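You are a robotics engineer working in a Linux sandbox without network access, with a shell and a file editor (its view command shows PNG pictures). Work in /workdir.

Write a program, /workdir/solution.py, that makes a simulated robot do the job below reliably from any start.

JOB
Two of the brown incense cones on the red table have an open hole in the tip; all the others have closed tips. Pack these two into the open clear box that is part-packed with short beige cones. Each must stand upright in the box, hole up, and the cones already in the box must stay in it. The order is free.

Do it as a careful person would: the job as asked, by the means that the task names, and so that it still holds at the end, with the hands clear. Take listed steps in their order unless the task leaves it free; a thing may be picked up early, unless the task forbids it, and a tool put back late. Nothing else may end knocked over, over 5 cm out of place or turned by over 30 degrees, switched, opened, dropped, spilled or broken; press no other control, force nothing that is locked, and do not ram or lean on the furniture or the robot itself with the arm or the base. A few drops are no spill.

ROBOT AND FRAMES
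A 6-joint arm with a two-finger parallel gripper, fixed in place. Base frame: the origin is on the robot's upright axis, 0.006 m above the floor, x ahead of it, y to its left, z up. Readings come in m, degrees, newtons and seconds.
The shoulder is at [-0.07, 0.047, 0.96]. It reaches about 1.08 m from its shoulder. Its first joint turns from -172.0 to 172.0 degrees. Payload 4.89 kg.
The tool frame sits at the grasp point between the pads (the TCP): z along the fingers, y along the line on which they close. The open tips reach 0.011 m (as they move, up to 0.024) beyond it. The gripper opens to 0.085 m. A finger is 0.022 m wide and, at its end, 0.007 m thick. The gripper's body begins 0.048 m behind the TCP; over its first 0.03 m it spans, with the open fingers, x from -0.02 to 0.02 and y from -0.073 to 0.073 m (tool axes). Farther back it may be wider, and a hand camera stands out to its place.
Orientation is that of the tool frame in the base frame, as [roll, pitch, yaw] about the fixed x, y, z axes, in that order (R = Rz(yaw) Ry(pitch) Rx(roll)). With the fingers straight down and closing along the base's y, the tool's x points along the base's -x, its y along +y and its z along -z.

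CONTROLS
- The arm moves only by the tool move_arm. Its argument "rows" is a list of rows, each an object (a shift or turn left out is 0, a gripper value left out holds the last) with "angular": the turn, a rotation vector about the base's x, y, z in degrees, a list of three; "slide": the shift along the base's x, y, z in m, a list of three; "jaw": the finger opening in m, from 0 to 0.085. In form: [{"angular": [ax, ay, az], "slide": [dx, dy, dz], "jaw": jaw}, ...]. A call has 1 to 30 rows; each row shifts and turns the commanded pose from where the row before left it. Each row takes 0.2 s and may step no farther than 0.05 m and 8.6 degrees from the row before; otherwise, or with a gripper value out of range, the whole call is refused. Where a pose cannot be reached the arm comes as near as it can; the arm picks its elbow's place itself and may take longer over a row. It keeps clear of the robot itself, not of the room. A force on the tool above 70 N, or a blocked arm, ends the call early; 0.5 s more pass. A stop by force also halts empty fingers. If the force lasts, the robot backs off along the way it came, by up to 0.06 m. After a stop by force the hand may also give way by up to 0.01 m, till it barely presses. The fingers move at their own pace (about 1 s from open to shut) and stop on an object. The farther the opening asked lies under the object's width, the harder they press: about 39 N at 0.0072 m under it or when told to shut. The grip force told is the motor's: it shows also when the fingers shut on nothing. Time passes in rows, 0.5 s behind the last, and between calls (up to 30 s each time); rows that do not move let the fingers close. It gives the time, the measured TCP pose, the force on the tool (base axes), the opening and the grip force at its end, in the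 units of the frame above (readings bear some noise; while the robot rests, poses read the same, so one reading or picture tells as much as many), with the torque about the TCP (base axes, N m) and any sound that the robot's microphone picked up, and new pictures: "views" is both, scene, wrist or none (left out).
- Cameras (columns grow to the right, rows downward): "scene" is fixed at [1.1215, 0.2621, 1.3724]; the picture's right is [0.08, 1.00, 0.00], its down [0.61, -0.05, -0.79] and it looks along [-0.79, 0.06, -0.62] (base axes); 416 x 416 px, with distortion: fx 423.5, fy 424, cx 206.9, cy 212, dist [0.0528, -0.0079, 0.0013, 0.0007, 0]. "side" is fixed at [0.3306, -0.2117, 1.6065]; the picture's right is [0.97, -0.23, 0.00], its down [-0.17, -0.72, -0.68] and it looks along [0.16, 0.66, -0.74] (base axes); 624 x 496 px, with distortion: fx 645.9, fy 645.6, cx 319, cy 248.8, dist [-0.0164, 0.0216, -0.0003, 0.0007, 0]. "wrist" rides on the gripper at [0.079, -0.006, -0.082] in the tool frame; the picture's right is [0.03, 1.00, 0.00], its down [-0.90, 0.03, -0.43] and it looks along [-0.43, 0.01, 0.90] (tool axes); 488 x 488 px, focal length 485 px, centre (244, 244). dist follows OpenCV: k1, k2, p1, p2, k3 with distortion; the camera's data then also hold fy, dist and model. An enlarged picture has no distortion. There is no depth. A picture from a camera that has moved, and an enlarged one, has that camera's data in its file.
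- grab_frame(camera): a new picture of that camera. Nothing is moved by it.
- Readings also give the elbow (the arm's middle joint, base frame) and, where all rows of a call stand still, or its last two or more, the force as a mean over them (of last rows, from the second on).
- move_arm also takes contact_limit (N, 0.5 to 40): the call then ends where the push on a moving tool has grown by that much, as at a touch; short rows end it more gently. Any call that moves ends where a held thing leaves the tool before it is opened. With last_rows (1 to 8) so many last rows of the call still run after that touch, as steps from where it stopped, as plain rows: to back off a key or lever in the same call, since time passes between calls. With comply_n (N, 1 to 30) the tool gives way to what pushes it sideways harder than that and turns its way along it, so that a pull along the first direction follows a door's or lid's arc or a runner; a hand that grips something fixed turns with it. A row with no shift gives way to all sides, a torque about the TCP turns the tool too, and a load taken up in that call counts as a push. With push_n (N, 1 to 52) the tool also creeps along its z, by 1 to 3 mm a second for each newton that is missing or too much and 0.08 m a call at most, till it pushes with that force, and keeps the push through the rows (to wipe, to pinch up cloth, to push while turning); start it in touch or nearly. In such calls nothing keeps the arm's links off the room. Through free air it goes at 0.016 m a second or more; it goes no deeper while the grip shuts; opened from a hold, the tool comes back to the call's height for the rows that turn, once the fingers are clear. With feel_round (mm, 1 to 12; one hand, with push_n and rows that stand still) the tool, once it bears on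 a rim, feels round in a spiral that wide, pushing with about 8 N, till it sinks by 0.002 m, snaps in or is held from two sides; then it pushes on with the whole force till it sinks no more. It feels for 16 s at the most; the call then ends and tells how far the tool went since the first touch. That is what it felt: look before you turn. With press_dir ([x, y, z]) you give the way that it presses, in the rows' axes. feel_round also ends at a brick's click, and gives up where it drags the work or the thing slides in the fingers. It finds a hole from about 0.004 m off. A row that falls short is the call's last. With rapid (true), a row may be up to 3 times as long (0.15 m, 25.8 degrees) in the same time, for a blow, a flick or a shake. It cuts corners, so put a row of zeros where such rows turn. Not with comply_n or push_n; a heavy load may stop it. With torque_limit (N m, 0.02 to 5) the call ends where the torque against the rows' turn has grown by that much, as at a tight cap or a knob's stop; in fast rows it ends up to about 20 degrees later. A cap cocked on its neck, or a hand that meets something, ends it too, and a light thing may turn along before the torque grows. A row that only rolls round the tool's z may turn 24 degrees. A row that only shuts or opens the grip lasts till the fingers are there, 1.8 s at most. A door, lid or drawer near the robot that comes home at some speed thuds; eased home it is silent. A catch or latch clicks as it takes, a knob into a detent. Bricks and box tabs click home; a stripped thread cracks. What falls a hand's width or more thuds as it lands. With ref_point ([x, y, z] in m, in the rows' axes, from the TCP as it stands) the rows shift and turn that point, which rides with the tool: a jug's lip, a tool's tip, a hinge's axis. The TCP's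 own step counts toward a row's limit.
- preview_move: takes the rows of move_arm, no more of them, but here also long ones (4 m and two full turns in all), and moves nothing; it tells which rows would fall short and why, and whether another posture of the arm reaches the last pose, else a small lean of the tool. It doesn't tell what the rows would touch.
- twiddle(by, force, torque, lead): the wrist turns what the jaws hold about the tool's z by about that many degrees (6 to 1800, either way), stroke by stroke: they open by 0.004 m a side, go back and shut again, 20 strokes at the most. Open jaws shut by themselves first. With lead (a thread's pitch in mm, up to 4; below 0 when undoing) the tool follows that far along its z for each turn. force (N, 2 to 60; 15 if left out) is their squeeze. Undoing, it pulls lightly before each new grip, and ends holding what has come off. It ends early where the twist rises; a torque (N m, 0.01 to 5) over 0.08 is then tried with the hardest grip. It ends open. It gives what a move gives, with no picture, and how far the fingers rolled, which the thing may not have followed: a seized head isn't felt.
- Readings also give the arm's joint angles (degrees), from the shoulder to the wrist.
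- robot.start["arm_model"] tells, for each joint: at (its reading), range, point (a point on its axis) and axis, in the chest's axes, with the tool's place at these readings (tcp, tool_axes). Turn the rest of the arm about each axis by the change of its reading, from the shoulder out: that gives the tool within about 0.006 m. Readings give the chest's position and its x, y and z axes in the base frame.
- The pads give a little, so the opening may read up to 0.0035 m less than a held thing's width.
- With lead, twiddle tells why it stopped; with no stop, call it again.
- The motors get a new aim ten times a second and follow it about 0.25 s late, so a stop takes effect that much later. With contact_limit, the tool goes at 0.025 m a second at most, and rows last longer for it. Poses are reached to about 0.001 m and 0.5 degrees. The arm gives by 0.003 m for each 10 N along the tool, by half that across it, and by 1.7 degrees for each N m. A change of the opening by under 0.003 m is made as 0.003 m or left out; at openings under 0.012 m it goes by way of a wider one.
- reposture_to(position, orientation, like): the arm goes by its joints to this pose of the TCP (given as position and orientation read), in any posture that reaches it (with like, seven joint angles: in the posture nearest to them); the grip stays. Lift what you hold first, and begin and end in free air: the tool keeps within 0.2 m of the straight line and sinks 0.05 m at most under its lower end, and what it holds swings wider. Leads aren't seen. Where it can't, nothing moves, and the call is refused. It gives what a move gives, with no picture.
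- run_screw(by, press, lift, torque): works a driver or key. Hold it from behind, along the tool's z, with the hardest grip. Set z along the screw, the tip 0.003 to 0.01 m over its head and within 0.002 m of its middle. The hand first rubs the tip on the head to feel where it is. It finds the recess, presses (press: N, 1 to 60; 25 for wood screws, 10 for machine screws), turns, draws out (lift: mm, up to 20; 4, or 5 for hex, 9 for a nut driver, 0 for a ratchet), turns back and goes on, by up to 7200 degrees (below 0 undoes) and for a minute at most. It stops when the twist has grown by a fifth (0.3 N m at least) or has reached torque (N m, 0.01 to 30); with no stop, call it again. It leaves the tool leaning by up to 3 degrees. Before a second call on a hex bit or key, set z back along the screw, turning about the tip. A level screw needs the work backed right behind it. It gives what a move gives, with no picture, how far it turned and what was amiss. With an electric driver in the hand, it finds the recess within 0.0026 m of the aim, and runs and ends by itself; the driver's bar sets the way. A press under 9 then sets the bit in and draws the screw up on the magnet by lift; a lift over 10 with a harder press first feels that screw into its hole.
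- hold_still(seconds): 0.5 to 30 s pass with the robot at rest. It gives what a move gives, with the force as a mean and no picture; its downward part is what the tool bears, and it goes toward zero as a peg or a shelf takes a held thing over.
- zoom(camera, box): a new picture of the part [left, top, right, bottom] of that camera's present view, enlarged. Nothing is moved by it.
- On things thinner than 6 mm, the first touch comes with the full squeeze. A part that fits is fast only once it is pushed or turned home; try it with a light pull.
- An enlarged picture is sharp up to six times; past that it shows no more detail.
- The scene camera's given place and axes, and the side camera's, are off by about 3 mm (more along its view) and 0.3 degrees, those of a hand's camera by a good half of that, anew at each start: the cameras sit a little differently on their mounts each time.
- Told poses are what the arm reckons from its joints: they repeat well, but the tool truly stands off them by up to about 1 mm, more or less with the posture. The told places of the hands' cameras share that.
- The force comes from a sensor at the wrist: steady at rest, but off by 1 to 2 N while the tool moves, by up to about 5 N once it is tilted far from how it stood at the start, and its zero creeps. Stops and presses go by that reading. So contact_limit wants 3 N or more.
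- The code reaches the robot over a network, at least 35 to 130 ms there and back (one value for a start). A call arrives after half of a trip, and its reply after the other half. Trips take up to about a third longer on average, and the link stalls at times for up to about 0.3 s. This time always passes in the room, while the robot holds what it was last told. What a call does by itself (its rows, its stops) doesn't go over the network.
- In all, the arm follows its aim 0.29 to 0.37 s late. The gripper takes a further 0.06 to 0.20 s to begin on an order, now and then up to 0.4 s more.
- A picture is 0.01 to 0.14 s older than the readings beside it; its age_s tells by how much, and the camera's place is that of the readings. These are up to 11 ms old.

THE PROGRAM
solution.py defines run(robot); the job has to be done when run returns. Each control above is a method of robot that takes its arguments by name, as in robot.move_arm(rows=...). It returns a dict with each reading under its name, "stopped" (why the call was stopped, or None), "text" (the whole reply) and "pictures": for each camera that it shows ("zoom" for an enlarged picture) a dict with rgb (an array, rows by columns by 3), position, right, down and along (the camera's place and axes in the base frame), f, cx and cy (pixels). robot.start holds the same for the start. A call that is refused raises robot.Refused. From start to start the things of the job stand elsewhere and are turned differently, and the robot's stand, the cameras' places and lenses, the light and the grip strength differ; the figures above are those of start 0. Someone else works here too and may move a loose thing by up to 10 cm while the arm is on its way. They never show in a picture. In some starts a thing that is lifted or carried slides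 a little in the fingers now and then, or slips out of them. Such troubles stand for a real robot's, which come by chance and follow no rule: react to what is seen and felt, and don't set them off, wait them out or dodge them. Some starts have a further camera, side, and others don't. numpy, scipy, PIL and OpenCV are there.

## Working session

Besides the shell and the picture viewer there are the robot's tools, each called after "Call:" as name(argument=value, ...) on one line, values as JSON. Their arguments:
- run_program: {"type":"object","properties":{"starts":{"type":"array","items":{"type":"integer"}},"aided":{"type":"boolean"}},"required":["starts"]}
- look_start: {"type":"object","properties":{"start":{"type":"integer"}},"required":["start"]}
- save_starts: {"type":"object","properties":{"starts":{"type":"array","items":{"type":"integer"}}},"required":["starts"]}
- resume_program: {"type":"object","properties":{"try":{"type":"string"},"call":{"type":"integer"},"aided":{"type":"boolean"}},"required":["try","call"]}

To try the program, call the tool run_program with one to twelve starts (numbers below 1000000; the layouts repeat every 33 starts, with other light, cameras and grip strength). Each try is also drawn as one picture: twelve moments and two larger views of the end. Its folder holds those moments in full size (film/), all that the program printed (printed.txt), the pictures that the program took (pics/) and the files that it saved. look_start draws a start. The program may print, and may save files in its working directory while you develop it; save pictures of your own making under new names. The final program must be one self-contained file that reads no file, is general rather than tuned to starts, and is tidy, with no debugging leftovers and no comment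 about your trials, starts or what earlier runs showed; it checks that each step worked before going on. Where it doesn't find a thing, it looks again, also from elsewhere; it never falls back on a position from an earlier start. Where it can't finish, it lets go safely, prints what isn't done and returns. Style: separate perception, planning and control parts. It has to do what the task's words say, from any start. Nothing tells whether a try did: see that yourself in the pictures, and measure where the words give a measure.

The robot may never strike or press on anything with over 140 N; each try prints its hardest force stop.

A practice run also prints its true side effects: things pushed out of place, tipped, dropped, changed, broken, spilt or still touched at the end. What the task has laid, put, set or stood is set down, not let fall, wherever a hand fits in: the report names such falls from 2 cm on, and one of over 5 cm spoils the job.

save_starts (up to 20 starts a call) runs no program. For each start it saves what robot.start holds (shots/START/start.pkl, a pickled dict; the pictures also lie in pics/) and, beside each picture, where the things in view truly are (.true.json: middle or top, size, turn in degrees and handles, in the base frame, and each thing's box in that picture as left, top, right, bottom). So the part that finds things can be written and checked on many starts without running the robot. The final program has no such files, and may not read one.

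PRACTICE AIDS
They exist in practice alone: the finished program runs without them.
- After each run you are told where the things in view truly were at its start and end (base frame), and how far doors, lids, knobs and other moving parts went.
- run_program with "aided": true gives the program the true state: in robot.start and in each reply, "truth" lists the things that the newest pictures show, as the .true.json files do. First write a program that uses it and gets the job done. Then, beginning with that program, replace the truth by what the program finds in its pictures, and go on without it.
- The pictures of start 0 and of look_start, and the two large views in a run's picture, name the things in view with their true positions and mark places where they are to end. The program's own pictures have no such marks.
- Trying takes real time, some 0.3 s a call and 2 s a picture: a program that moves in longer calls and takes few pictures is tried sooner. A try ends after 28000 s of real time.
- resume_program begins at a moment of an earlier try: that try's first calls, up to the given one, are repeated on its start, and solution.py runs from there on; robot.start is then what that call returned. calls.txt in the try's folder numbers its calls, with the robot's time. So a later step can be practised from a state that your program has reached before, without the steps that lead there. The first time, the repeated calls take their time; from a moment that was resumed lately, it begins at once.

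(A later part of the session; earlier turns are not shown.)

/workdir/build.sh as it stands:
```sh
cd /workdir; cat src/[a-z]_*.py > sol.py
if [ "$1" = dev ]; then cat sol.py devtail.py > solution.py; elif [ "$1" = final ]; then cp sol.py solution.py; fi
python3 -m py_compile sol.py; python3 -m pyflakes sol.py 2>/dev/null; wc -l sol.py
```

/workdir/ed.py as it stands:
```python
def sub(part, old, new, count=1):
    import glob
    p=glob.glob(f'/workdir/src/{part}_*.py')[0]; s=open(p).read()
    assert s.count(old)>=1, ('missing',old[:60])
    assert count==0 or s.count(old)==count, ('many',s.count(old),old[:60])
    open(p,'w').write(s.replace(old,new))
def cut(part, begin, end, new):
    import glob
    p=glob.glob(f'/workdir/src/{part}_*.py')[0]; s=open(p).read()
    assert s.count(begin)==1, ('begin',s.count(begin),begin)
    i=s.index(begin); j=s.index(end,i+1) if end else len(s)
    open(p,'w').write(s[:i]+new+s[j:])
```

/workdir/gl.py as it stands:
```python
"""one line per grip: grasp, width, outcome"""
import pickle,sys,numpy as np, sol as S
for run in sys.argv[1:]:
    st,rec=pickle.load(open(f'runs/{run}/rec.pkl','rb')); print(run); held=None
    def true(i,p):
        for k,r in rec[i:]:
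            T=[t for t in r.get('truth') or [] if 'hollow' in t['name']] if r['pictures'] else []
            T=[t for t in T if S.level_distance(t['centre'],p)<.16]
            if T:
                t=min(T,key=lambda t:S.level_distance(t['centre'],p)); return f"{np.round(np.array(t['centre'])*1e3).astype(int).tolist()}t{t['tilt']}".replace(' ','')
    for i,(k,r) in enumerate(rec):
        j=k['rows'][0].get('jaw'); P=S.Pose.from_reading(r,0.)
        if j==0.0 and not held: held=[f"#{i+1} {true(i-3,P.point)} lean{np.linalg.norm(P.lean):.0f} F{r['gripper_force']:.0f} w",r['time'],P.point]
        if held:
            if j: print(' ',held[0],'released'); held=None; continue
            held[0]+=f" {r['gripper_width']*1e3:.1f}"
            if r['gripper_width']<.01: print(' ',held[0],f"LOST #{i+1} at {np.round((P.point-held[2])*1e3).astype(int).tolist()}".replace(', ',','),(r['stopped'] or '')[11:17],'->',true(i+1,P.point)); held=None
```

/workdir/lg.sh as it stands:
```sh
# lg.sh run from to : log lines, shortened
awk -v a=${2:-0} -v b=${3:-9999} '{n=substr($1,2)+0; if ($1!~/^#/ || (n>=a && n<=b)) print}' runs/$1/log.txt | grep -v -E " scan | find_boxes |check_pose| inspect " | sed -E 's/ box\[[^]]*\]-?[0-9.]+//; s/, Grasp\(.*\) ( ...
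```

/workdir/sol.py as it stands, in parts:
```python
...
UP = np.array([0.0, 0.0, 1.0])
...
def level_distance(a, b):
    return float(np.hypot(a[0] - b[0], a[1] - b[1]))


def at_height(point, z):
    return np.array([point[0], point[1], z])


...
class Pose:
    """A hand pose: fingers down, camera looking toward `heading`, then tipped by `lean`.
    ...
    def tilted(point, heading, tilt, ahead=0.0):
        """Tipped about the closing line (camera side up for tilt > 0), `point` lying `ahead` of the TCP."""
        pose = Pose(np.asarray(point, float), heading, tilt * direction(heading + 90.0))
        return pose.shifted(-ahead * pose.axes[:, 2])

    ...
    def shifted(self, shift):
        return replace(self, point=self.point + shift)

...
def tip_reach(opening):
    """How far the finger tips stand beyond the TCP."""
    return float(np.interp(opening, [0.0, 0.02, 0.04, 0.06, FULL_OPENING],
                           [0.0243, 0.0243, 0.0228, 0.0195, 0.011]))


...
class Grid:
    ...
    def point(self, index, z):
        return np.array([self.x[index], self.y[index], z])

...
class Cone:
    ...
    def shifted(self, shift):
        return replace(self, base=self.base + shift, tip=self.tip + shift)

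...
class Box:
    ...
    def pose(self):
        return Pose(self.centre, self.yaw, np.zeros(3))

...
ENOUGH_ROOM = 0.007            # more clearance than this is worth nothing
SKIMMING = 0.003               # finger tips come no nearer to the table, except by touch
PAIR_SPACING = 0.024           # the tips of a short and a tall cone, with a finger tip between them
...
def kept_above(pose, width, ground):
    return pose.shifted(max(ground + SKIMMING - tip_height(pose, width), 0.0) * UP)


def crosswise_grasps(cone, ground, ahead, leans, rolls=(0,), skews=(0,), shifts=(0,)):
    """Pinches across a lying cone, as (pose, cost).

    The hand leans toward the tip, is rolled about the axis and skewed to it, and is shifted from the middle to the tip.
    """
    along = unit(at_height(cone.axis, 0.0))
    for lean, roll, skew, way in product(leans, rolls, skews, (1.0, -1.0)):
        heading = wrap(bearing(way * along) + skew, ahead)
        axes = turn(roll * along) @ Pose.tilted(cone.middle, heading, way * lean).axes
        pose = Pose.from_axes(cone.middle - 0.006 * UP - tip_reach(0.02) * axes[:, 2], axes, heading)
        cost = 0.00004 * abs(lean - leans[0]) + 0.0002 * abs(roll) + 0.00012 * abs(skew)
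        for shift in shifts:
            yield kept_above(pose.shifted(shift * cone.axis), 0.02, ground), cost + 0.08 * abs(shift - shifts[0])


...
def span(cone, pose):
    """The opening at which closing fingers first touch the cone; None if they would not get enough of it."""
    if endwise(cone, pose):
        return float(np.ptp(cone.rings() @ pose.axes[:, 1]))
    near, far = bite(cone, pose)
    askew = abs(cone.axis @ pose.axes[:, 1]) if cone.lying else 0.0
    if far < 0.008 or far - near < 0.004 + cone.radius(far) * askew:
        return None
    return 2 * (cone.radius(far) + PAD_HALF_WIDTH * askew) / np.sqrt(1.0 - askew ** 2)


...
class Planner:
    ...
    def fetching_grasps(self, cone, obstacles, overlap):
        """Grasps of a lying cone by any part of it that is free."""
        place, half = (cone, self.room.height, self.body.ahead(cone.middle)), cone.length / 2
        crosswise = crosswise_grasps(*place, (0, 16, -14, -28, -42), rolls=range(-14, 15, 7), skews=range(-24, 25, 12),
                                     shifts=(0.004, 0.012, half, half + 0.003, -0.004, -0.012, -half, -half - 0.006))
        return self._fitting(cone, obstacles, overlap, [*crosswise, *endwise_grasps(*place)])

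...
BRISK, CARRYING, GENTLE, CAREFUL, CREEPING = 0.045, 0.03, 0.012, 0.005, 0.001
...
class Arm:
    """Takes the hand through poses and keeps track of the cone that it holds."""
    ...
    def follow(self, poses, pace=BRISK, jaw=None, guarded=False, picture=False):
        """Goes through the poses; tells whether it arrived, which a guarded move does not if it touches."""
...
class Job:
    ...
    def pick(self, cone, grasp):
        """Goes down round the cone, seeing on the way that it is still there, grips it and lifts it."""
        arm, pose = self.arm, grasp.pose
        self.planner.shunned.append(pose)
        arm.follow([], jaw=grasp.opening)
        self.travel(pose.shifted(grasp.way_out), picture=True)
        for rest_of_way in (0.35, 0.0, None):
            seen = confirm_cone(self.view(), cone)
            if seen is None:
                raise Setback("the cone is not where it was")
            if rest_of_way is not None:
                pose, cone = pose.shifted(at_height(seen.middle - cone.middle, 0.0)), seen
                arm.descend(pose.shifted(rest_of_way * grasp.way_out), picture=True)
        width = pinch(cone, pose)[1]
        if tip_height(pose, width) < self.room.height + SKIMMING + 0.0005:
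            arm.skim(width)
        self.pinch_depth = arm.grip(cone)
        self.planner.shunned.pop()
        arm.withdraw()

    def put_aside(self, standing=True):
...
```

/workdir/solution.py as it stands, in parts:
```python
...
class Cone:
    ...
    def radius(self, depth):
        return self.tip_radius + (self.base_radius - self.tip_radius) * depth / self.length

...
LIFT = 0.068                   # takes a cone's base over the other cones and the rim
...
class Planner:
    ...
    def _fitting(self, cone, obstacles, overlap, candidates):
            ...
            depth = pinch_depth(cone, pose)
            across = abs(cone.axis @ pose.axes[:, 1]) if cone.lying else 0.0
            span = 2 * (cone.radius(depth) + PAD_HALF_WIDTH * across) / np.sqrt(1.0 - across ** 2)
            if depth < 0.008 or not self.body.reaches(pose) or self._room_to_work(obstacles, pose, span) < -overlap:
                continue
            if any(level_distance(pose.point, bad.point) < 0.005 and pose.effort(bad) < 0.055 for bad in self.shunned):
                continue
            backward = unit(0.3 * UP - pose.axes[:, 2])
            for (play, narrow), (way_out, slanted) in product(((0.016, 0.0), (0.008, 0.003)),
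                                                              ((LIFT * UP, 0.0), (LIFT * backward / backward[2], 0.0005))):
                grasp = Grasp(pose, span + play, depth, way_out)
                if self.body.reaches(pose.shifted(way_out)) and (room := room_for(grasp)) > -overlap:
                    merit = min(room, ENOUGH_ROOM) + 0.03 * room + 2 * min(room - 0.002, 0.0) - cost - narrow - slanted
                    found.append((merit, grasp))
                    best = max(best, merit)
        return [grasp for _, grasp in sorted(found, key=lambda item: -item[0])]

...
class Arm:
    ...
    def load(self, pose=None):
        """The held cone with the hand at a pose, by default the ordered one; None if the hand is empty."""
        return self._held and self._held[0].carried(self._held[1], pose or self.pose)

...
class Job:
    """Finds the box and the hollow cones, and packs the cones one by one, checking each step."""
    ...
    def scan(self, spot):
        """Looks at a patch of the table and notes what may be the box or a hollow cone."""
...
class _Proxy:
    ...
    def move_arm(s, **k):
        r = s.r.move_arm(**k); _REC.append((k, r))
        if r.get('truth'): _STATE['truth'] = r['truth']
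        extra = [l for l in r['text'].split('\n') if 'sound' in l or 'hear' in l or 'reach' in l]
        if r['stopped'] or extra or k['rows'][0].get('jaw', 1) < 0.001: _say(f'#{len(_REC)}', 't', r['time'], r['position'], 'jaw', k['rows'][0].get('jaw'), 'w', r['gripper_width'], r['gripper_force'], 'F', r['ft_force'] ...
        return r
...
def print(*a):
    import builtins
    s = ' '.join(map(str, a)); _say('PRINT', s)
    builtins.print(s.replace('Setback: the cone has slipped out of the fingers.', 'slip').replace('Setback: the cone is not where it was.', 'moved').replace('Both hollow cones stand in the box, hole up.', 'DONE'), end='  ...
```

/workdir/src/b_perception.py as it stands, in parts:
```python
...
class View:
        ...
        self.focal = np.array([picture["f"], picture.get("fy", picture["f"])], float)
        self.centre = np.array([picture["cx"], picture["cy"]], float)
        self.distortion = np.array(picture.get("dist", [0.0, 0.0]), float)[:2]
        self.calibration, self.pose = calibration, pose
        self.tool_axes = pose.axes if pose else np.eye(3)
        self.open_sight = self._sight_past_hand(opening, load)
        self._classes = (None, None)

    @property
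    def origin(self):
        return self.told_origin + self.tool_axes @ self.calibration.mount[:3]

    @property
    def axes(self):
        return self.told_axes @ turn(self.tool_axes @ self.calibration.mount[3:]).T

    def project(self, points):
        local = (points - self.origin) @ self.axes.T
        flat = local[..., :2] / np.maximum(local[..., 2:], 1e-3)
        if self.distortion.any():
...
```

View /workdir/my/g.png

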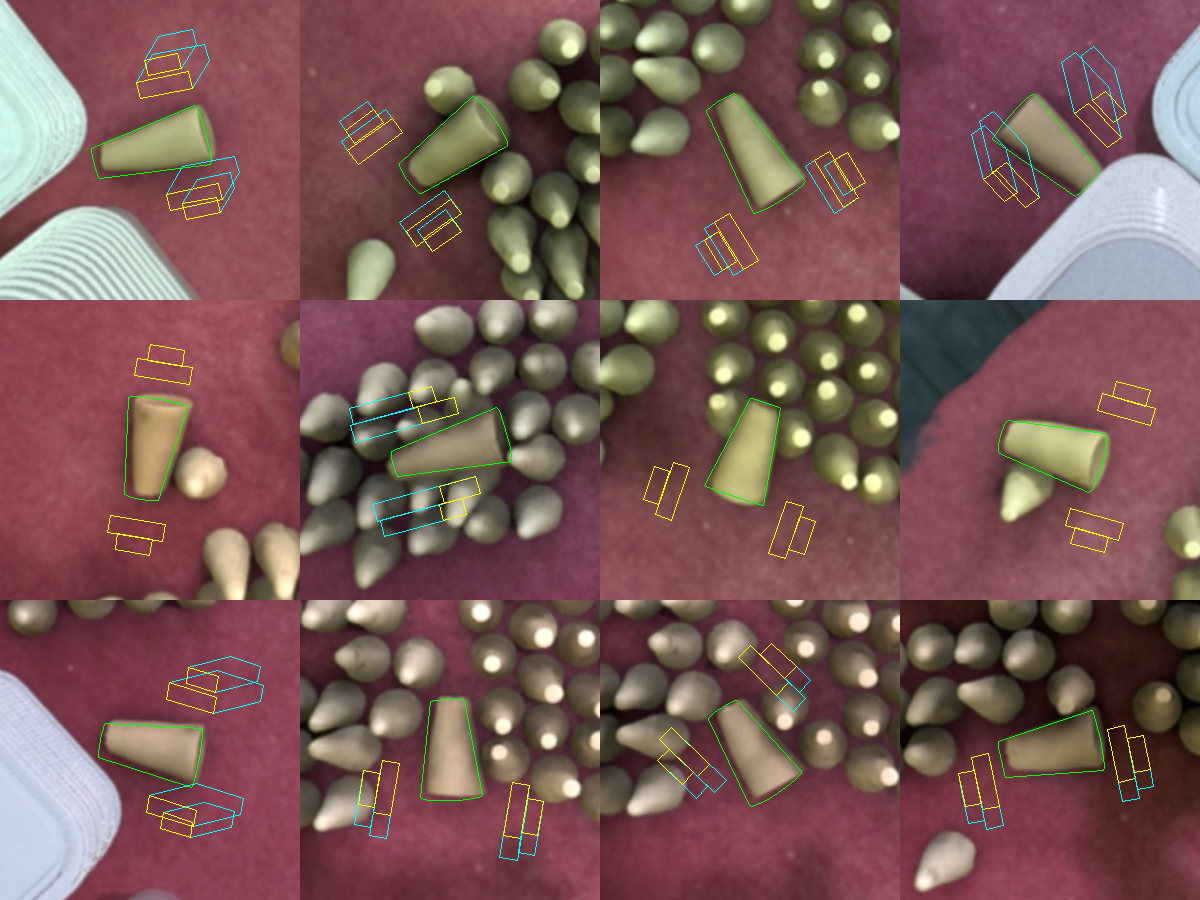

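```bash
cd /workdir && cat exp2.py | head -40; sh lg.sh 019_start3 55 58
```

```text
def run(robot):
    arm=Arm(robot)
    def true():
        t=min([t for t in arm.reading['truth'] if 'hollow' in t['name']],key=lambda t:level_distance(t['centre'],arm.pose.point),default=None); return t and (t['centre'],t['tilt'])
    def go(tag,*a,**k):
        try: arm.follow(*a,picture=True,**k); s=''
        except Setback: s=arm.reading['stopped'][:50]
        print(tag,arm.reading['position'],arm.opening,arm.reading['gripper_force'],true(),s)
    DEEP,JAW=@@
    p=arm.pose.shifted(-DEEP*UP)
    if DEEP: go('deep',[p],CAREFUL)
    go('grip',[],jaw=JAW)
    go('lift',[p.shifted(LIFT*UP)],GENTLE)
    go('after',[])
PRINT Setback: the cone is not where it was.
PRINT Setback: the cone has slipped out of the fingers.
PRINT Setback: the cone has slipped out of the fingers.
#57 lying_cone -> Cone(b=[518.8,642.5,781.3] d=[-1.5,-38.6,-4.7] r=12.8/7.2) TRUE [300,686,793]t0 [520,623,780]t97
#57 _fitting -> [] 
#57 _fitting -> [] 
PRINT Setback: the hand met something on its way down.
PRINT Setback: the hand met something on its way down.
PRINT Setback: the fingers did not close on the cone.
PRINT Setback: the hand met something on its way down.
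PRINT Setback: the hand met something on its way down.
PRINT Setback: the hand met something on its way down.
PRINT Setback: the fingers did not close on the cone.
PRINT Setback: the fingers did not close on the cone.
PRINT Setback: the hand met something on its way down.
PRINT Setback: the fingers did not close on the cone.
PRINT Setback: the cone has slipped out of the fingers.
PRINT Both hollow cones stand in the box,hole up.
END 877.7 [674,259,795]t0 [694,240,792]t0
```

```bash
cd /workdir && cat > exp3.py <<'EOF'

def run(robot):
    arm=Arm(robot)
    def true():
        t=min([t for t in arm.reading['truth'] if 'hollow' in t['name']],key=lambda t:level_distance(t['centre'],arm.pose.point),default=None); return t and (t['centre'],t['tilt'],t.get('yaw'))
    def go(tag,*a,**k):
        try: s=arm.follow(*a,picture=True,**k)
        except Setback: s=arm.reading['stopped'][:50]
        print(tag,arm.reading['position'],arm.reading['ft_force'],true(),s)
    p=Pose.tilted(np.array([.518,.620,.789]),88.,0.,tip_reach(0))
    arm.follow([p.shifted(.07*UP)],jaw=0.)
    for shift in ([0.001,.045,0],[0.001,.025,0],[0,-.02,0]):
        go('touch',[p.shifted(-.006*UP)],.002,guarded=True)
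        q=replace(p,point=at_height(p.point,arm.pose.point[2]-.0012))
        go('press',[q])
        go('drag',[q.shifted(np.array(shift))],.004)
        p=p.shifted(np.array(shift))
        go('up',[p.shifted(.02*UP)],CAREFUL)
EOF
cat sol.py exp3.py > solution.py
```

```text
(no output)
```

Call:
resume_program(try="019_start3", call=57, aided=true)

```text
start 3: the program ran to its end; ended at 183 s after 14 calls; force stops 0; side effects: cone dark tipped; picture: runs/020_start3/film.png
truly, at the start (base frame, m): dark hollow-tipped incense cone middle [0.553, 0.729, 0.79], turned 105.0 degrees; open box top [0.69, 0.278, 0.772], turned -48.0 degrees; dark hollow-tipped incense cone middle [0.3, 0.686, 0.793], turned 51.0 degrees; pale slim incense cone middle [0.389, 0.546, 0.788], turned 3.0 degrees; pale slim incense cone middle [0.359, 0.591, 0.788], turned -34.0 degrees; pale slim incense cone middle [0.417, 0.56, 0.788], turned -33.0 degrees; mottled tan incense cone middle [0.517, 0.444, 0.786], turned -44.0 degrees; pale slim incense cone middle [0.472, 0.533, 0.791], turned -32.0 degrees; mottled tan incense cone middle [0.506, 0.482, 0.786], turned -44.0 degrees; mottled tan incense cone middle [0.528, 0.424, 0.786], turned -44.0 degrees; pale slim incense cone middle [0.44, 0.568, 0.788], turned -44.0 degrees; mottled tan incense cone middle [0.522, 0.466, 0.791], turned -44.0 degrees; pale slim incense cone middle [0.366, 0.62, 0.791], turned -44.0 degrees; pale slim incense cone middle [0.463, 0.566, 0.79], turned -44.0 degrees; pale slim incense cone middle [0.405, 0.611, 0.788], turned -44.0 degrees; mottled tan incense cone middle [0.513, 0.504, 0.786], turned -44.0 degrees
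truly, at the end (base frame, m): dark hollow-tipped incense cone middle [0.519, 0.627, 0.78], turned -167.0 degrees; open box top [0.69, 0.278, 0.772], turned -48.0 degrees; dark hollow-tipped incense cone middle [0.3, 0.686, 0.793], turned 51.0 degrees; mottled tan incense cone middle [0.538, 0.63, 0.786], turned -43.0 degrees; mottled tan incense cone middle [0.558, 0.638, 0.786], turned -44.0 degrees; pale slim incense cone middle [0.472, 0.648, 0.789], turned -44.0 degrees; mottled tan incense cone middle [0.536, 0.609, 0.788], turned -43.0 degrees; pale slim incense cone middle [0.475, 0.626, 0.791], turned -44.0 degrees; mottled tan incense cone middle [0.555, 0.616, 0.787], turned -44.0 degrees; pale slim incense cone middle [0.492, 0.611, 0.789], turned -44.0 degrees; mottled tan incense cone middle [0.579, 0.646, 0.788], turned -44.0 degrees; pale slim incense cone middle [0.449, 0.649, 0.788], turned -44.0 degrees; mottled tan incense cone middle [0.576, 0.624, 0.786], turned -44.0 degrees; pale slim incense cone middle [0.469, 0.606, 0.791], turned -44.0 degrees; mottled tan incense cone middle [0.599, 0.656, 0.787], turned -44.0 degrees; mottled tan incense cone middle [0.553, 0.595, 0.788], turned -44.0 degrees
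touch [0.5179, 0.6203, 0.8147] [-0.5, -0.1, 0.4] ([0.52, 0.623, 0.779], 97, -165.0) False
press [0.5178, 0.6201, 0.8146] [-0.1, -0.5, 1.5] ([0.52, 0.623, 0.779], 97, -165.0) True
drag [0.5186, 0.6662, 0.8158] [-0.6, 2.4, 5.2] ([0.519, 0.642, 0.793], 39, 129.0) True
up [0.5189, 0.6646, 0.8335] [0.3, 0.1, -0.3] ([0.519, 0.627, 0.78], 97, -167.0) True
touch [0.5192, 0.6654, 0.8071] [0.1, 0.1, -0.3] ([0.519, 0.627, 0.78], 97, -167.0) True
press [0.5193, 0.6653, 0.8061] [0.0, -0.3, 0.0] ([0.519, 0.627, 0.78], 97, -167.0) True
drag [0.5198, 0.6904, 0.8065] [0.1, -0.3, -0.1] ([0.519, 0.627, 0.78], 97, -167.0) True
up [0.5197, 0.6903, 0.8333] [0.2, -0.2, -0.8] ([0.519, 0.627, 0.78], 97, -167.0) True
touch [0.5195, 0.6902, 0.8073] [0.3, -0.2, -0.3] ([0.519, 0.627, 0.78], 97, -167.0) True
press [0.5195, 0.6903, 0.8064] [0.0, -0.3, 0.0] ([0.519, 0.627, 0.78], 97, -167.0) True
drag [0.5203, 0.6703, 0.8065] [0.1, -0.1, -0.1] ([0.519, 0.627, 0.78], 97, -167.0) True
up [0.5204, 0.6705, 0.8327] [0.1, -0.2, -0.4] ([0.519, 0.627, 0.78], 97, -167.0) True
```

```bash
cd /workdir && cat > e1.py <<'EOF'
from ed import *
sub('c','if far < 0.008 or far - near < 0.004 + cone.radius(far) * askew:','if far < 0.0055 or far - near < 0.0018 + cone.radius(far) * askew:')
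sub('c','shifts=(0.004, 0.012, half, half + 0.003, -0.004, -0.012, -half, -half - 0.006))','shifts=np.r_[0.004, -0.004, 0.012, -0.012, half + overhangs, -half - overhangs])')
sub('c','''        crosswise = crosswise_grasps(*place''','''        overhangs = np.array([0.0, 0.003, 0.0055, 0.0085])
        crosswise = crosswise_grasps(*place''')
sub('c','''cost + 0.08 * abs(shift - shifts[0])''','''cost + 4.0 * (shift - shifts[0]) ** 2''')
sub('c','''            for (play, narrow), (way_out, slanted) in product(((0.016, 0.0), (0.008, 0.003)),
                                                              ((LIFT * UP, 0.0), (LIFT * backward / backward[2], 0.0005))):''','''            ways_out = ((LIFT * UP, 0.0), (LIFT * backward / backward[2], 0.0005))
            for (play, narrow), (way_out, slanted) in product(PLAYS, ways_out):''')
sub('c','''SKIMMING = ''','''PLAYS = ((0.016, 0.0), (0.008, 0.003), (0.004, 0.007))     # between the open fingers and a cone, with the cost of each
SKIMMING = ''')
EOF
python3 e1.py; sh build.sh; python3 t5.py | grep -E "start3|26 74|011"
cat > mkres.py <<'EOF'
"""mkres.py RUN x y : dev build that resumes with a fallen cone near x,y (mm)"""
import sys,pickle,json,os
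st,rec=pickle.load(open(f'runs/{sys.argv[1]}/rec.pkl','rb'))
os.system('sh build.sh dev')
open('solution.py','a').write(f'''
_init=Job.__init__; _run2=run; _fb=Job.find_box
def run(robot):
    class R:
        Refused=robot.Refused; move_arm=staticmethod(robot.move_arm)
        start=dict(robot.move_arm(rows=[{{}}],views="both"),arm_model={json.dumps(st["arm_model"])})
    _run2(R)
def _find(self):
    first=self.last_box is None
    _fb(self)
    if first:
        spot=np.array([{sys.argv[2]},{sys.argv[3]},770.])/1e3; self.mishaps.append(spot); self.scan(spot)
Job.find_box=_find
''')
EOF
python3 mkres.py 019_start3 519 623
```

```text
1916 sol.py
011_start10 30 (0.001, 0.0) 3s stand=False lean7 open33 bite[0.  5.5] tips3.2
018_start26 74 (0.006, 0.008) 11s stand=True lean47 open26 bite[ 3. 29.] tips12.1
019_start3 42 (0.001, 0.0) 4s stand=False lean31 open40 bite[34.  38.5] tips2.8
019_start3 57 (0.003, 0.011) 9s stand=False lean28 open46 bite[32.5 38. ] tips3.3
019_start3 108 (0.006, 0.008) 10s stand=False lean14 open38 bite[ 0. 12.] tips3.0
019_start3 195 (0.001, 0.0) 2s stand=False lean12 open49 bite[ 0.  38.5] tips3.0
1916 sol.py
```

Call:
resume_program(try="019_start3", call=57, aided=true)

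```text
start 3: the program crashed; ended at 148 s after 1 calls; force stops 0; side effects: cone dark tipped; picture: runs/021_start3/film.png
truly, at the start (base frame, m): dark hollow-tipped incense cone middle [0.553, 0.729, 0.79], turned 105.0 degrees; open box top [0.69, 0.278, 0.772], turned -48.0 degrees; dark hollow-tipped incense cone middle [0.3, 0.686, 0.793], turned 51.0 degrees; pale slim incense cone middle [0.389, 0.546, 0.788], turned 3.0 degrees; pale slim incense cone middle [0.359, 0.591, 0.788], turned -34.0 degrees; pale slim incense cone middle [0.417, 0.56, 0.788], turned -33.0 degrees; mottled tan incense cone middle [0.517, 0.444, 0.786], turned -44.0 degrees; pale slim incense cone middle [0.472, 0.533, 0.791], turned -32.0 degrees; mottled tan incense cone middle [0.506, 0.482, 0.786], turned -44.0 degrees; mottled tan incense cone middle [0.528, 0.424, 0.786], turned -44.0 degrees; pale slim incense cone middle [0.44, 0.568, 0.788], turned -44.0 degrees; mottled tan incense cone middle [0.522, 0.466, 0.791], turned -44.0 degrees; pale slim incense cone middle [0.366, 0.62, 0.791], turned -44.0 degrees; pale slim incense cone middle [0.463, 0.566, 0.79], turned -44.0 degrees; pale slim incense cone middle [0.405, 0.611, 0.788], turned -44.0 degrees; mottled tan incense cone middle [0.513, 0.504, 0.786], turned -44.0 degrees
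truly, at the end (base frame, m): dark hollow-tipped incense cone middle [0.52, 0.623, 0.78], turned -165.0 degrees; open box top [0.69, 0.278, 0.772], turned -48.0 degrees; dark hollow-tipped incense cone middle [0.3, 0.686, 0.793], turned 51.0 degrees; clear box lid middle [0.368, 0.752, 0.823], turned -43.0 degrees; pale slim incense cone middle [0.449, 0.649, 0.788], turned -44.0 degrees; pale slim incense cone middle [0.472, 0.648, 0.789], turned -44.0 degrees; empty clear box middle [0.442, 0.836, 0.885], turned -43.0 degrees; pale slim incense cone middle [0.427, 0.652, 0.788], turned -44.0 degrees; clear box lid middle [0.369, 0.753, 0.819], turned -43.0 degrees; pale slim incense cone middle [0.448, 0.627, 0.79], turned -44.0 degrees; empty clear box middle [0.442, 0.836, 0.878], turned -43.0 degrees; pale slim incense cone middle [0.475, 0.626, 0.791], turned -44.0 degrees; pale slim incense cone middle [0.427, 0.631, 0.788], turned -44.0 degrees; clear box lid middle [0.369, 0.752, 0.815], turned -43.0 degrees; pale slim incense cone middle [0.402, 0.658, 0.788], turned -44.0 degrees; empty clear box middle [0.442, 0.836, 0.871], turned -43.0 degrees
  File "solution.py", line 1977, in run
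    class R:
        Refused=robot.Refused; move_arm=staticmethod(robot.move_arm)
        start=dict(robot.move_arm(rows=[{}],views="both"),arm_model={"at": [41.27, -13.25, 0.0, 114.01, 100.8, 90.09, 41.14], "range": [[-170.0, 170.0], [-95.0, 112.0], [0.0, 0.0], [2.0, 164.0], [-66.0, 273.0], [-170.0, 170.0], [-175.0, 175.0]], "point": [[0.06, 0.0, 0.0], [-0.031, 0.1037, 0.0], [-0.031, 0.1037, 0.0], [-0.0179, -0.059, 0.4137], [0.2716, 0.195, 0.3405], [0.1879, 0.2905, 0.3405], [0.2632, 0.3564, 0.2406]], "axis": [[0.0, 0.0, 1.0], [-0.6596, 0.7516, 0.0], [0.0, 0.0, 0.0], [-0.6596, 0.7516, 0.0], [0.6596, -0.7516, 0.0], [-0.7516, -0.6596, -0.0009], [0.0017, -0.0006, -1.0]], "slides": [false, false, false, false, false, false, false], "tcp": [0.2634, 0.3563, 0.0986], "tool_axes": [[-1.0, -0.0022, -0.0017], [-0.0022, 1.0, -0.0006], [0.0017, -0.0006, -1.0]]})
  File "solution.py", line 1979, in R
    start=dict(robot.move_arm(rows=[{}],views="both"),arm_model={"at": [41.27, -13.25, 0.0, 114.01, 100.8, 90.09, 41.14], "range": [[-170.0, 170.0], [-95.0, 112.0], [0.0, 0.0], [2.0, 164.0], [-66.0, 273.0], [-170.0, 170.0], [-175.0, 175.0]], "point": [[0.06, 0.0, 0.0], [-0.031, 0.1037, 0.0], [-0.031, 0.1037, 0.0], [-0.0179, -0.059, 0.4137], [0.2716, 0.195, 0.3405], [0.1879, 0.2905, 0.3405], [0.2632, 0.3564, 0.2406]], "axis": [[0.0, 0.0, 1.0], [-0.6596, 0.7516, 0.0], [0.0, 0.0, 0.0], [-0.6596, 0.7516, 0.0], [0.6596, -0.7516, 0.0], [-0.7516, -0.6596, -0.0009], [0.0017, -0.0006, -1.0]], "slides": [false, false, false, false, false, false, false], "tcp": [0.2634, 0.3563, 0.0986], "tool_axes": [[-1.0, -0.0022, -0.0017], [-0.0022, 1.0, -0.0006], [0.0017, -0.0006, -1.0]]})
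                                                                                                                                                                                                                                                                                                                                                                                                                                                                                                                                                                                                                          ^^^^^
NameError: name 'false' is not defined. Did you mean: 'False'?
```

```bash
cd /workdir && cat > e1.py <<'EOF'
from ed import *
sub('c','''            yield kept_above(pose.shifted(shift * cone.axis), 0.02, ground), cost + 4.0 * (shift - shifts[0]) ** 2''','''            off_middle = 0.08 * abs(shift - shifts[0]) + 0.6 * max(abs(shift) - cone.length / 2 - 0.003, 0.0)
            yield kept_above(pose.shifted(shift * cone.axis), 0.02, ground), cost + off_middle''')
EOF
python3 e1.py; sed -i 's/json.dumps(st\["arm_model"\])/repr(st["arm_model"])/' mkres.py; python3 mkres.py 019_start3 519 623
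```

```text
1917 sol.py
```

Call:
resume_program(try="019_start3", call=57, aided=true)

```text
start 3: the program ran to its end; ended at 610 s after 173 calls; force stops 0; side effects: none; picture: runs/022_start3/film.png
truly, at the start (base frame, m): dark hollow-tipped incense cone middle [0.553, 0.729, 0.79], turned 105.0 degrees; open box top [0.69, 0.278, 0.772], turned -48.0 degrees; dark hollow-tipped incense cone middle [0.3, 0.686, 0.793], turned 51.0 degrees; pale slim incense cone middle [0.389, 0.546, 0.788], turned 3.0 degrees; pale slim incense cone middle [0.359, 0.591, 0.788], turned -34.0 degrees; pale slim incense cone middle [0.417, 0.56, 0.788], turned -33.0 degrees; mottled tan incense cone middle [0.517, 0.444, 0.786], turned -44.0 degrees; pale slim incense cone middle [0.472, 0.533, 0.791], turned -32.0 degrees; mottled tan incense cone middle [0.506, 0.482, 0.786], turned -44.0 degrees; mottled tan incense cone middle [0.528, 0.424, 0.786], turned -44.0 degrees; pale slim incense cone middle [0.44, 0.568, 0.788], turned -44.0 degrees; mottled tan incense cone middle [0.522, 0.466, 0.791], turned -44.0 degrees; pale slim incense cone middle [0.366, 0.62, 0.791], turned -44.0 degrees; pale slim incense cone middle [0.463, 0.566, 0.79], turned -44.0 degrees; pale slim incense cone middle [0.405, 0.611, 0.788], turned -44.0 degrees; mottled tan incense cone middle [0.513, 0.504, 0.786], turned -44.0 degrees
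truly, at the end (base frame, m): dark hollow-tipped incense cone middle [0.696, 0.239, 0.792], turned 108.0 degrees; open box top [0.69, 0.278, 0.772], turned -48.0 degrees; dark hollow-tipped incense cone middle [0.674, 0.259, 0.795], turned -107.0 degrees; short incense cone middle [0.68, 0.31, 0.792], turned -50.0 degrees; short incense cone middle [0.659, 0.279, 0.788], turned -48.0 degrees; short incense cone middle [0.647, 0.296, 0.786], turned -48.0 degrees; short incense cone middle [0.693, 0.295, 0.786], turned -49.0 degrees; part-packed cone box middle [0.69, 0.278, 0.792], turned -48.0 degrees; short incense cone middle [0.662, 0.311, 0.787], turned -48.0 degrees; short incense cone middle [0.709, 0.28, 0.789], turned -47.0 degrees; short incense cone middle [0.675, 0.294, 0.786], turned -44.0 degrees; short incense cone middle [0.692, 0.28, 0.787], turned -43.0 degrees; short incense cone middle [0.706, 0.264, 0.789], turned -49.0 degrees; short incense cone middle [0.68, 0.325, 0.789], turned -47.0 degrees; short incense cone middle [0.723, 0.265, 0.789], turned -49.0 degrees; short incense cone middle [0.696, 0.311, 0.788], turned -48.0 degrees
slip slip slip Setback: the cone has slid in the fingers. slip Setback: the hand met something on its way down. Setback: the cone has slid in the fingers. DONE
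```

```bash
cd /workdir && python3 gl.py 022_start3 | cut -c1-170; sh lg.sh 022_start3 0 200 190 | grep -v -E "confirm|find_lying|fit_box|-> \[\] " | head -90
```

```text
022_start3
  #32 [520,623,780]t97 lean15 F33 w 24.8 24.8 24.3 24.3 24.3 24.3 released
  #52 [445,450,780]t97 lean52 F32 w 18.4 18.4 0.0 LOST #54 at [-43,54,73] row 9: -> [466,456,777]t103
  #68 [466,456,777]t103 lean52 F33 w 18.4 18.4 0.0 LOST #70 at [-7,8,80] row 9: -> [439,458,780]t96
  #83 [439,458,780]t96 lean52 F33 w 19.7 19.7 0.0 LOST #85 at [-8,8,72] row 8: -> [442,460,781]t93
  #96 [442,460,781]t93 lean0 F33 w 20.5 20.5 20.5 20.5 19.2 19.2 19.2 19.2 19.2 19.2 released
  #119 [571,340,781]t93 lean52 F33 w 19.2 0.0 LOST #120 at [0,-2,70] row 6: -> [574,331,790]t0
  #133 [574,331,790]t0 lean0 F32 w 16.7 16.7 16.5 14.9 14.9 14.9 14.9 14.9 14.9 14.9 14.9 14.9 released
  #156 [300,686,793]t0 lean0 F32 w 14.3 14.3 13.5 12.7 12.7 12.7 12.4 12.4 12.4 12.4 released
#14 lying_cone -> Cone(b=[518.7,642.2,781.7] d=[-1.5,-38.1,-5.0] r=12.5/7.0) TRUE [300,686,793]t0 [520,623,780]t97
#21 standing_cone -> Cone(b=[299.9,687.0,770.1] d=[-0.4,0.4,42.7] r=11.7/6.5) TRUE [300,686,793]t0 [520,623,780]t97
#25 _fitting -> [Grasp(Pose([516,654,801] h=87 tilt=14/-7) o=41) +6] 
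#25 rest -> Pose([443,496,801] h=83 tilt=14/-7) 
#30 t 244.9 [0.5142,0.6535,0.7968] jaw None w 0.0416 0.1 F [0.4,-0.2,0.8] row 6: touch
#32 t 247.9 [0.5158,0.6535,0.7977] jaw 0.0 w 0.0248 33.1 F [0.2,0.1,0.3] []
#33 rest -> Pose([402,511,798] h=101 tilt=14/-7) 
#34 held_cone [Cone(b=[425.9,490.8,850.0] d=[7.8,-37.4,-4.8] r=12.5/7.1),0.0380] -> Cone(b=[425.6,490.8,849.7] d=[9.8,-36.9,-4.6] r=12.6/7.0) TRUE [300,686,793]t0 [433,472,849]t96
#34 rest -> Pose([435,479,798] h=97 tilt=14/-7) 
#37 t 261.8 [0.4355,0.4793,0.7975] jaw None w 0.0243 32.6 F [0.4,0.6,0.9] row 20: touch
#44 lying_cone -> Cone(b=[439.3,468.6,781.4] d=[8.5,-37.1,-4.2] r=12.4/6.8) TRUE [300,686,793]t0 [445,450,780]t97
#44 _fitting -> [Grasp(Pose([448,431,796] h=-77 tilt=52/-0) o=35) +191] 
#44 rest -> Pose([392,494,806] h=12 tilt=-44/-0) 
#50 t 294.0 [0.4485,0.429,0.7922] jaw None w 0.0348 0.0 F [0.1,-0.5,0.3] row 8: touch
#52 t 297.0 [0.4465,0.4304,0.7934] jaw 0.0 w 0.0184 32.2 F [0.1,-0.9,0.1] []
#53 rest -> Pose([394,495,806] h=12 tilt=-44/-0) 
#54 t 301.5 [0.403,0.4844,0.8667] jaw None w 0.0 26.2 F [0.2,-0.8,-0.8] row 9: the held thing left the tool; the commande []
PRINT Setback: the cone has slipped out of the fingers.
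#56 recover [the cone has slipped out of the fingers] -> None 
#60 lying_cone -> Cone(b=[484.8,455.0,781.6] d=[-38.5,0.8,-5.8] r=12.3/7.1) TRUE [300,686,793]t0 [466,456,777]t103
#60 _fitting -> [Grasp(Pose([446,456,796] h=179 tilt=52/0) o=35) +249] 
#60 rest -> Pose([411,485,805] h=41 tilt=-47/-0) 
#66 t 334.1 [0.4463,0.4539,0.7925] jaw None w 0.0348 0.1 F [1.0,-0.4,0.8] row 6: touch
#68 t 337.3 [0.4452,0.4556,0.7936] jaw 0.0 w 0.0184 33.0 F [1.3,-0.2,0.4] []
#69 rest -> Pose([413,486,806] h=41 tilt=-47/0) 
#70 t 341.9 [0.4379,0.4634,0.8733] jaw None w 0.0 27.1 F [1.2,0.0,0.0] row 9: the held thing left the tool; the commande []
PRINT Setback: the cone has slipped out of the fingers.
#72 recover [the cone has slipped out of the fingers] -> None 
#76 lying_cone -> Cone(b=[455.9,469.2,781.2] d=[-29.0,-24.8,-5.5] r=12.2/6.7) TRUE [300,686,793]t0 [439,458,780]t96
#76 _fitting -> [Grasp(Pose([427,444,796] h=41 tilt=-52/-0) o=34) +156] 
#76 rest -> Pose([390,494,805] h=192 tilt=46/-0) 
#81 t 370.6 [0.4282,0.4473,0.7924] jaw None w 0.034 0.1 F [0.7,-0.6,0.4] row 7: touch
#83 t 373.8 [0.4284,0.446,0.7935] jaw 0.0 w 0.0197 32.9 F [0.8,-0.7,0.0] []
#84 rest -> Pose([394,490,803] h=207 tilt=46/0) 
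#85 t 378.0 [0.4201,0.4544,0.8655] jaw None w 0.0 24.6 F [0.9,-1.1,-0.8] row 8: the held thing left the tool; the commande []
PRINT Setback: the cone has slipped out of the fingers.
#87 recover [the cone has slipped out of the fingers] -> None 
#91 lying_cone -> Cone(b=[424.2,453.4,780.9] d=[36.0,12.4,-2.4] r=12.3/7.0) TRUE [300,686,793]t0 [442,460,781]t93
#91 _fitting -> [Grasp(Pose([446,461,798] h=19 tilt=0/0) o=37) +1626] 
#91 rest -> Pose([567,335,799] h=-129 tilt=0/0) 
#96 t 412.1 [0.4467,0.4605,0.7982] jaw 0.0 w 0.0205 32.7 F [0.2,-0.2,0.2] []
#97 rest -> Pose([567,335,799] h=-129 tilt=0/0) 
#98 held_cone [Cone(b=[580.5,351.9,847.9] d=[-23.7,-29.1,-2.4] r=12.3/6.5),0.0255] -> Cone(b=[580.3,351.0,846.1] d=[-23.6,-28.8,-3.6] r=12.1/6.1) TRUE [300,686,793]t0 [569,337,848]t94
#98 rest -> Pose([567,336,801] h=-129 tilt=0/0) 
PRINT Setback: the cone has slid in the fingers.
#101 recover [the cone has slid in the fingers] -> None 
#101 rest -> Pose([567,336,801] h=-129 tilt=0/0) 
#102 held_cone [Cone(b=[580.7,351.8,848.3] d=[-23.5,-28.9,-3.6] r=12.1/6.1),0.0255] -> Cone(b=[581.8,352.9,845.6] d=[-23.9,-28.8,-4.0] r=12.5/6.0) TRUE [300,686,793]t0 [572,341,851]t93
#102 rest -> Pose([567,335,804] h=-129 tilt=0/0) 
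#105 t 437.0 [0.5656,0.3345,0.7975] jaw None w 0.0192 32.7 F [-0.6,-0.4,1.5] row 24: touch
#112 lying_cone -> Cone(b=[583.0,356.4,781.6] d=[-24.4,-29.1,-4.7] r=12.2/7.0) TRUE [300,686,793]t0 [571,340,781]t93
#112 _fitting -> [Grasp(Pose([559,327,796] h=50 tilt=-52/0) o=35) +393] 
#112 rest -> Pose([440,463,806] h=-96 tilt=45/0) 
#117 t 468.5 [0.5583,0.3286,0.7927] jaw None w 0.0348 0.0 F [1.0,-0.6,0.1] row 8: touch
#119 t 471.7 [0.5586,0.3282,0.7935] jaw 0.0 w 0.0192 33.0 F [0.4,-0.8,-0.3] []
#120 t 473.4 [0.5589,0.3265,0.864] jaw None w 0.0 26.6 F [0.3,-1.0,-0.2] row 6: the held thing left the tool; the commande []
PRINT Setback: the cone has slipped out of the fingers.
#124 recover [the cone has slipped out of the fingers] -> None 
#128 standing_cone -> Cone(b=[575.1,331.5,770.0] d=[-3.5,1.6,38.1] r=11.9/7.1) TRUE [300,686,793]t0 [574,331,790]t0
#128 _fitting -> [Grasp(Pose([572,333,819] h=28 tilt=0/0) o=33) +3] 
#133 t 503.0 [0.5719,0.3344,0.8189] jaw 0.0 w 0.0167 32.5 F [0.3,-0.2,0.2] []
#134 slot -> [Pose([692,240,820] h=50 tilt=0/0),0.0009] 
#135 held_cone [Cone(b=[704.8,310.7,838.8] d=[-4.3,-0.5,37.8] r=12.1/6.9),0.0135] -> Cone(b=[704.5,312.5,838.3] d=[-4.4,-2.3,37.7] r=12.1/6.7) TRUE [300,686,793]t0 [704,311,858]t3
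#135 slot -> [Pose([695,243,821] h=-138 tilt=0/0),0.0012] 
#138 t 522.6 [0.6958,0.244,0.8287] jaw None w 0.0149 32.9 F [-0.1,-0.1,0.5] row 13: touch
PRINT Setback: the hand met something on its way down.
#139 recover [the hand met something on its way down] -> None 
#139 slot -> [Pose([694,242,821] h=-138 tilt=0/0),0.0021] 
#140 held_cone [Cone(b=[691.3,240.7,839.8] d=[4.8,1.4,37.7] r=12.1/6.7),0.0135] -> Cone(b=[692.1,240.4,834.6] d=[4.6,2.7,37.6] r=12.2/6.5) TRUE [300,686,793]t0 [692,243,853]t4
#140 slot -> [Pose([693,242,826] h=50 tilt=3/-3),0.0010] 
#144 t 542.4 [0.6938,0.2424,0.828] jaw None w 0.0149 32.3 F [-0.1,-0.3,0.5] row 7: touch
#151 standing_cone -> Cone(b=[696.2,238.9,771.9] d=[-3.5,0.7,38.8] r=11.8/6.8) TRUE [300,686,793]t0 [696,239,792]t0
#151 _fitting -> [Grasp(Pose([300,687,827] h=8 tilt=0/0) o=31) +103] 
#156 t 568.2 [0.2989,0.6865,0.8277] jaw 0.0 w 0.0143 32.3 F [-0.4,-0.1,-0.1] []
#157 slot -> [Pose([671,258,829] h=42 tilt=0/0),0.0002] 
#158 held_cone [Cone(b=[692.7,317.8,839.9] d=[-1.1,0.1,42.7] r=11.8/6.3),0.0090] -> Cone(b=[692.4,318.3,838.1] d=[-0.9,-0.5,42.7] r=11.7/6.3) TRUE [692,318,860]t1 [696,239,792]t0
#158 slot -> [Pose([672,258,831] h=42 tilt=0/0),0.0003] 
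PRINT Setback: the cone has slid in the fingers.
#161 recover [the cone has slid in the fingers] -> None 
#161 slot -> [Pose([677,263,831] h=-114 tilt=0/0),0.0004] 
#162 held_cone [Cone(b=[664.9,261.4,840.2] d=[0.3,0.7,42.7] r=11.7/6.3),0.0090] -> Cone(b=[665.5,262.0,836.8] d=[-0.1,0.6,42.7] r=11.8/6.2) TRUE [664,262,858]t1 [696,239,792]t0
#162 slot -> [Pose([676,260,834] h=-138 tilt=0/0),0.0025] 
#165 t 597.9 [0.6751,0.2596,0.8362] jaw None w 0.0124 32.6 F [-0.2,-0.3,0.0] row 10: touch
#172 standing_cone -> Cone(b=[696.2,239.1,772.1] d=[-3.5,0.7,39.7] r=11.6/6.8) TRUE [674,259,795]t0 [696,239,792]t0
#172 standing_cone -> Cone(b=[674.4,259.1,772.3] d=[1.3,-0.2,44.3] r=11.2/6.3) TRUE [674,259,795]t0 [696,239,792]t0
PRINT Both hollow cones stand in the box,hole up.
END 610.4 [674,259,795]t0 [696,239,792]t0
```

```bash
cd /workdir && cat > e1.py <<'EOF'
from ed import *
sub('b','''    @property
    def once_bare(self):
        return self.cloth | self.navy
''','''    def vacate(self, cone):
        """Notes that a cone has been taken away from cloth that was seen bare before."""
        self.clear |= self.cloth & (np.linalg.norm(self.cells - cone.middle, axis=-1) < cone.length)
''')
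sub('e','''        self.planner.shunned.pop()
''','''        self.planner.shunned.pop()
        self.room.vacate(cone)
''')
EOF
python3 e1.py; grep -n once_bare src/*; python3 mkres.py 014_start8 417 494
```

```text
1918 sol.py
```

Call:
resume_program(try="014_start8", call=50, aided=true)

```text
start 8: the program ran to its end; ended at 760 s after 252 calls; force stops 0; side effects: none; picture: runs/023_start8/film.png
truly, at the start (base frame, m): dark hollow-tipped incense cone middle [0.341, 0.545, 0.785], turned 177.0 degrees; open box top [0.623, 0.234, 0.767], turned -44.0 degrees; dark hollow-tipped incense cone middle [0.282, 0.649, 0.788], turned 7.0 degrees; short incense cone middle [0.655, 0.204, 0.784], turned -44.0 degrees; short incense cone middle [0.591, 0.232, 0.783], turned -44.0 degrees; short incense cone middle [0.64, 0.219, 0.784], turned -44.0 degrees; short incense cone middle [0.656, 0.222, 0.783], turned -44.0 degrees; part-packed cone box middle [0.623, 0.234, 0.787], turned -44.0 degrees; short incense cone middle [0.641, 0.236, 0.783], turned -44.0 degrees; short incense cone middle [0.624, 0.235, 0.782], turned -43.0 degrees; short incense cone middle [0.578, 0.249, 0.781], turned -44.0 degrees; short incense cone middle [0.625, 0.251, 0.781], turned -44.0 degrees; short incense cone middle [0.671, 0.221, 0.783], turned -44.0 degrees; short incense cone middle [0.608, 0.249, 0.781], turned -43.0 degrees; short incense cone middle [0.611, 0.265, 0.788], turned -43.0 degrees; short incense cone middle [0.73, 0.154, 0.772], turned -79.0 degrees
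truly, at the end (base frame, m): dark hollow-tipped incense cone middle [0.626, 0.194, 0.787], turned -41.0 degrees; open box top [0.623, 0.234, 0.767], turned -44.0 degrees; dark hollow-tipped incense cone middle [0.61, 0.215, 0.79], turned 104.0 degrees; short incense cone middle [0.611, 0.265, 0.788], turned -42.0 degrees; short incense cone middle [0.591, 0.232, 0.783], turned -44.0 degrees; short incense cone middle [0.578, 0.249, 0.781], turned -44.0 degrees; part-packed cone box middle [0.623, 0.234, 0.787], turned -44.0 degrees; short incense cone middle [0.625, 0.251, 0.781], turned -44.0 degrees; short incense cone middle [0.641, 0.236, 0.783], turned -44.0 degrees; short incense cone middle [0.608, 0.249, 0.781], turned -43.0 degrees; short incense cone middle [0.593, 0.265, 0.781], turned -44.0 degrees; short incense cone middle [0.624, 0.235, 0.782], turned -43.0 degrees; short incense cone middle [0.656, 0.222, 0.783], turned -44.0 degrees; short incense cone middle [0.64, 0.219, 0.784], turned -44.0 degrees; short incense cone middle [0.626, 0.266, 0.783], turned -44.0 degrees; short incense cone middle [0.61, 0.28, 0.784], turned -43.0 degrees
slip slip slip slip slip slip slip Setback: the cone has slid in the fingers. DONE
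```

```bash
cd /workdir && python3 gl.py 023_start8 | cut -c1-170; python3 mkres.py 011_start10 435 573
```

```text
023_start8
  #28 [417,494,775]t96 lean0 F34 w 41.3 15.5 released
  #44 [416,493,775]t96 lean0 F34 w 41.3 7.5 LOST #45 at [-1,-1,52] row 5: -> [416,492,775]t96
  #60 [416,492,775]t96 lean0 F32 w 41.3 41.3 41.3 41.3 41.3 41.3 released
  #79 [362,497,775]t96 lean52 F34 w 18.5 18.5 0.0 LOST #81 at [0,7,73] row 6: -> [374,475,776]t93
  #94 [374,475,776]t93 lean47 F35 w 18.5 0.0 LOST #95 at [-1,1,57] row 5: -> [403,487,772]t103
  #110 [403,487,772]t103 lean47 F35 w 16.5 16.5 16.5 16.5 16.5 16.5 16.5 released
  #128 [413,450,785]t0 lean0 F35 w 16.5 16.5 14.0 14.0 14.0 14.0 14.0 released
  #146 [282,649,788]t0 lean0 F35 w 14.0 14.0 0.0 LOST #148 at [40,-86,68] row 5: -> [221,579,774]t97
  #161 [221,579,774]t97 lean0 F35 w 19.5 18.7 18.7 18.7 18.7 18.7 released
  #180 [363,514,774]t97 lean52 F35 w 18.5 0.0 LOST #181 at [-4,-2,69] row 6: -> [345,529,773]t99
  #196 [345,529,773]t99 lean52 F34 w 18.0 17.3 17.3 17.3 17.3 0.0 LOST #201 at [13,7,52] row 7: -> [416,472,774]t97
  #217 [416,472,774]t97 lean52 F35 w 13.5 13.5 12.5 12.5 12.5 12.0 released
  #234 [409,449,788]t0 lean0 F35 w 14.0 14.0 14.0 13.2 13.2 13.2 12.7 12.7 12.7 12.7 12.7 released
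1918 sol.py
```

Call:
resume_program(try="011_start10", call=30, aided=true)

```text
start 10: the program ran to its end; ended at 434 s after 138 calls; force stops 0; side effects: none; picture: runs/024_start10/film.png
truly, at the start (base frame, m): dark hollow-tipped incense cone middle [0.37, 0.583, 0.782], turned -33.0 degrees; open box top [0.644, 0.376, 0.764], turned -50.0 degrees; dark hollow-tipped incense cone middle [0.455, 0.85, 0.785], turned 149.0 degrees; short incense cone middle [0.672, 0.343, 0.781], turned -50.0 degrees; short incense cone middle [0.658, 0.359, 0.781], turned -51.0 degrees; short incense cone middle [0.612, 0.378, 0.781], turned -50.0 degrees; short incense cone middle [0.675, 0.36, 0.781], turned -50.0 degrees; part-packed cone box middle [0.644, 0.376, 0.784], turned -50.0 degrees; short incense cone middle [0.661, 0.376, 0.781], turned -50.0 degrees; short incense cone middle [0.645, 0.377, 0.779], turned -50.0 degrees; short incense cone middle [0.689, 0.358, 0.781], turned -50.0 degrees; short incense cone middle [0.601, 0.395, 0.778], turned -50.0 degrees; short incense cone middle [0.648, 0.392, 0.778], turned -50.0 degrees; short incense cone middle [0.678, 0.376, 0.778], turned -50.0 degrees; short incense cone middle [0.635, 0.408, 0.785], turned -49.0 degrees; short incense cone middle [0.617, 0.41, 0.779], turned -50.0 degrees
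truly, at the end (base frame, m): dark hollow-tipped incense cone middle [0.645, 0.337, 0.784], turned 10.0 degrees; open box top [0.644, 0.376, 0.764], turned -50.0 degrees; dark hollow-tipped incense cone middle [0.626, 0.359, 0.787], turned 123.0 degrees; short incense cone middle [0.635, 0.408, 0.785], turned -49.0 degrees; short incense cone middle [0.661, 0.376, 0.781], turned -50.0 degrees; short incense cone middle [0.648, 0.392, 0.778], turned -50.0 degrees; short incense cone middle [0.675, 0.36, 0.781], turned -50.0 degrees; short incense cone middle [0.651, 0.408, 0.78], turned -50.0 degrees; short incense cone middle [0.664, 0.392, 0.778], turned -50.0 degrees; part-packed cone box middle [0.644, 0.376, 0.784], turned -50.0 degrees; short incense cone middle [0.678, 0.376, 0.778], turned -50.0 degrees; short incense cone middle [0.636, 0.424, 0.781], turned -50.0 degrees; short incense cone middle [0.658, 0.359, 0.781], turned -51.0 degrees; short incense cone middle [0.645, 0.376, 0.779], turned -50.0 degrees; short incense cone middle [0.689, 0.358, 0.781], turned -50.0 degrees; short incense cone middle [0.63, 0.392, 0.778], turned -49.0 degrees
slip moved DONE
```

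```bash
cd /workdir && python3 gl.py 024_start10 | cut -c1-170; python3 mkres.py 018_start26 451 609
```

```text
024_start10
  #25 [435,573,769]t103 lean7 F35 w 15.5 0.0 LOST #26 at [0,0,62] row 6: -> [433,580,769]t103
  #41 [433,580,769]t103 lean14 F36 w 16.0 16.0 16.0 16.0 16.0 16.0 16.0 released
  #61 [345,623,769]t103 lean52 F35 w 19.5 19.5 19.5 19.5 19.5 19.5 19.5 released
  #89 [379,549,782]t0 lean0 F35 w 16.4 16.4 15.1 15.1 15.1 15.1 15.1 released
  #108 [455,850,785]t0 lean16 F36 w 14.7 14.7 14.7 14.7 14.7 14.7 released
  #125 [348,623,785]t0 lean0 F36 w 15.1 15.1 15.1 15.1 15.1 15.1 released
1918 sol.py
```

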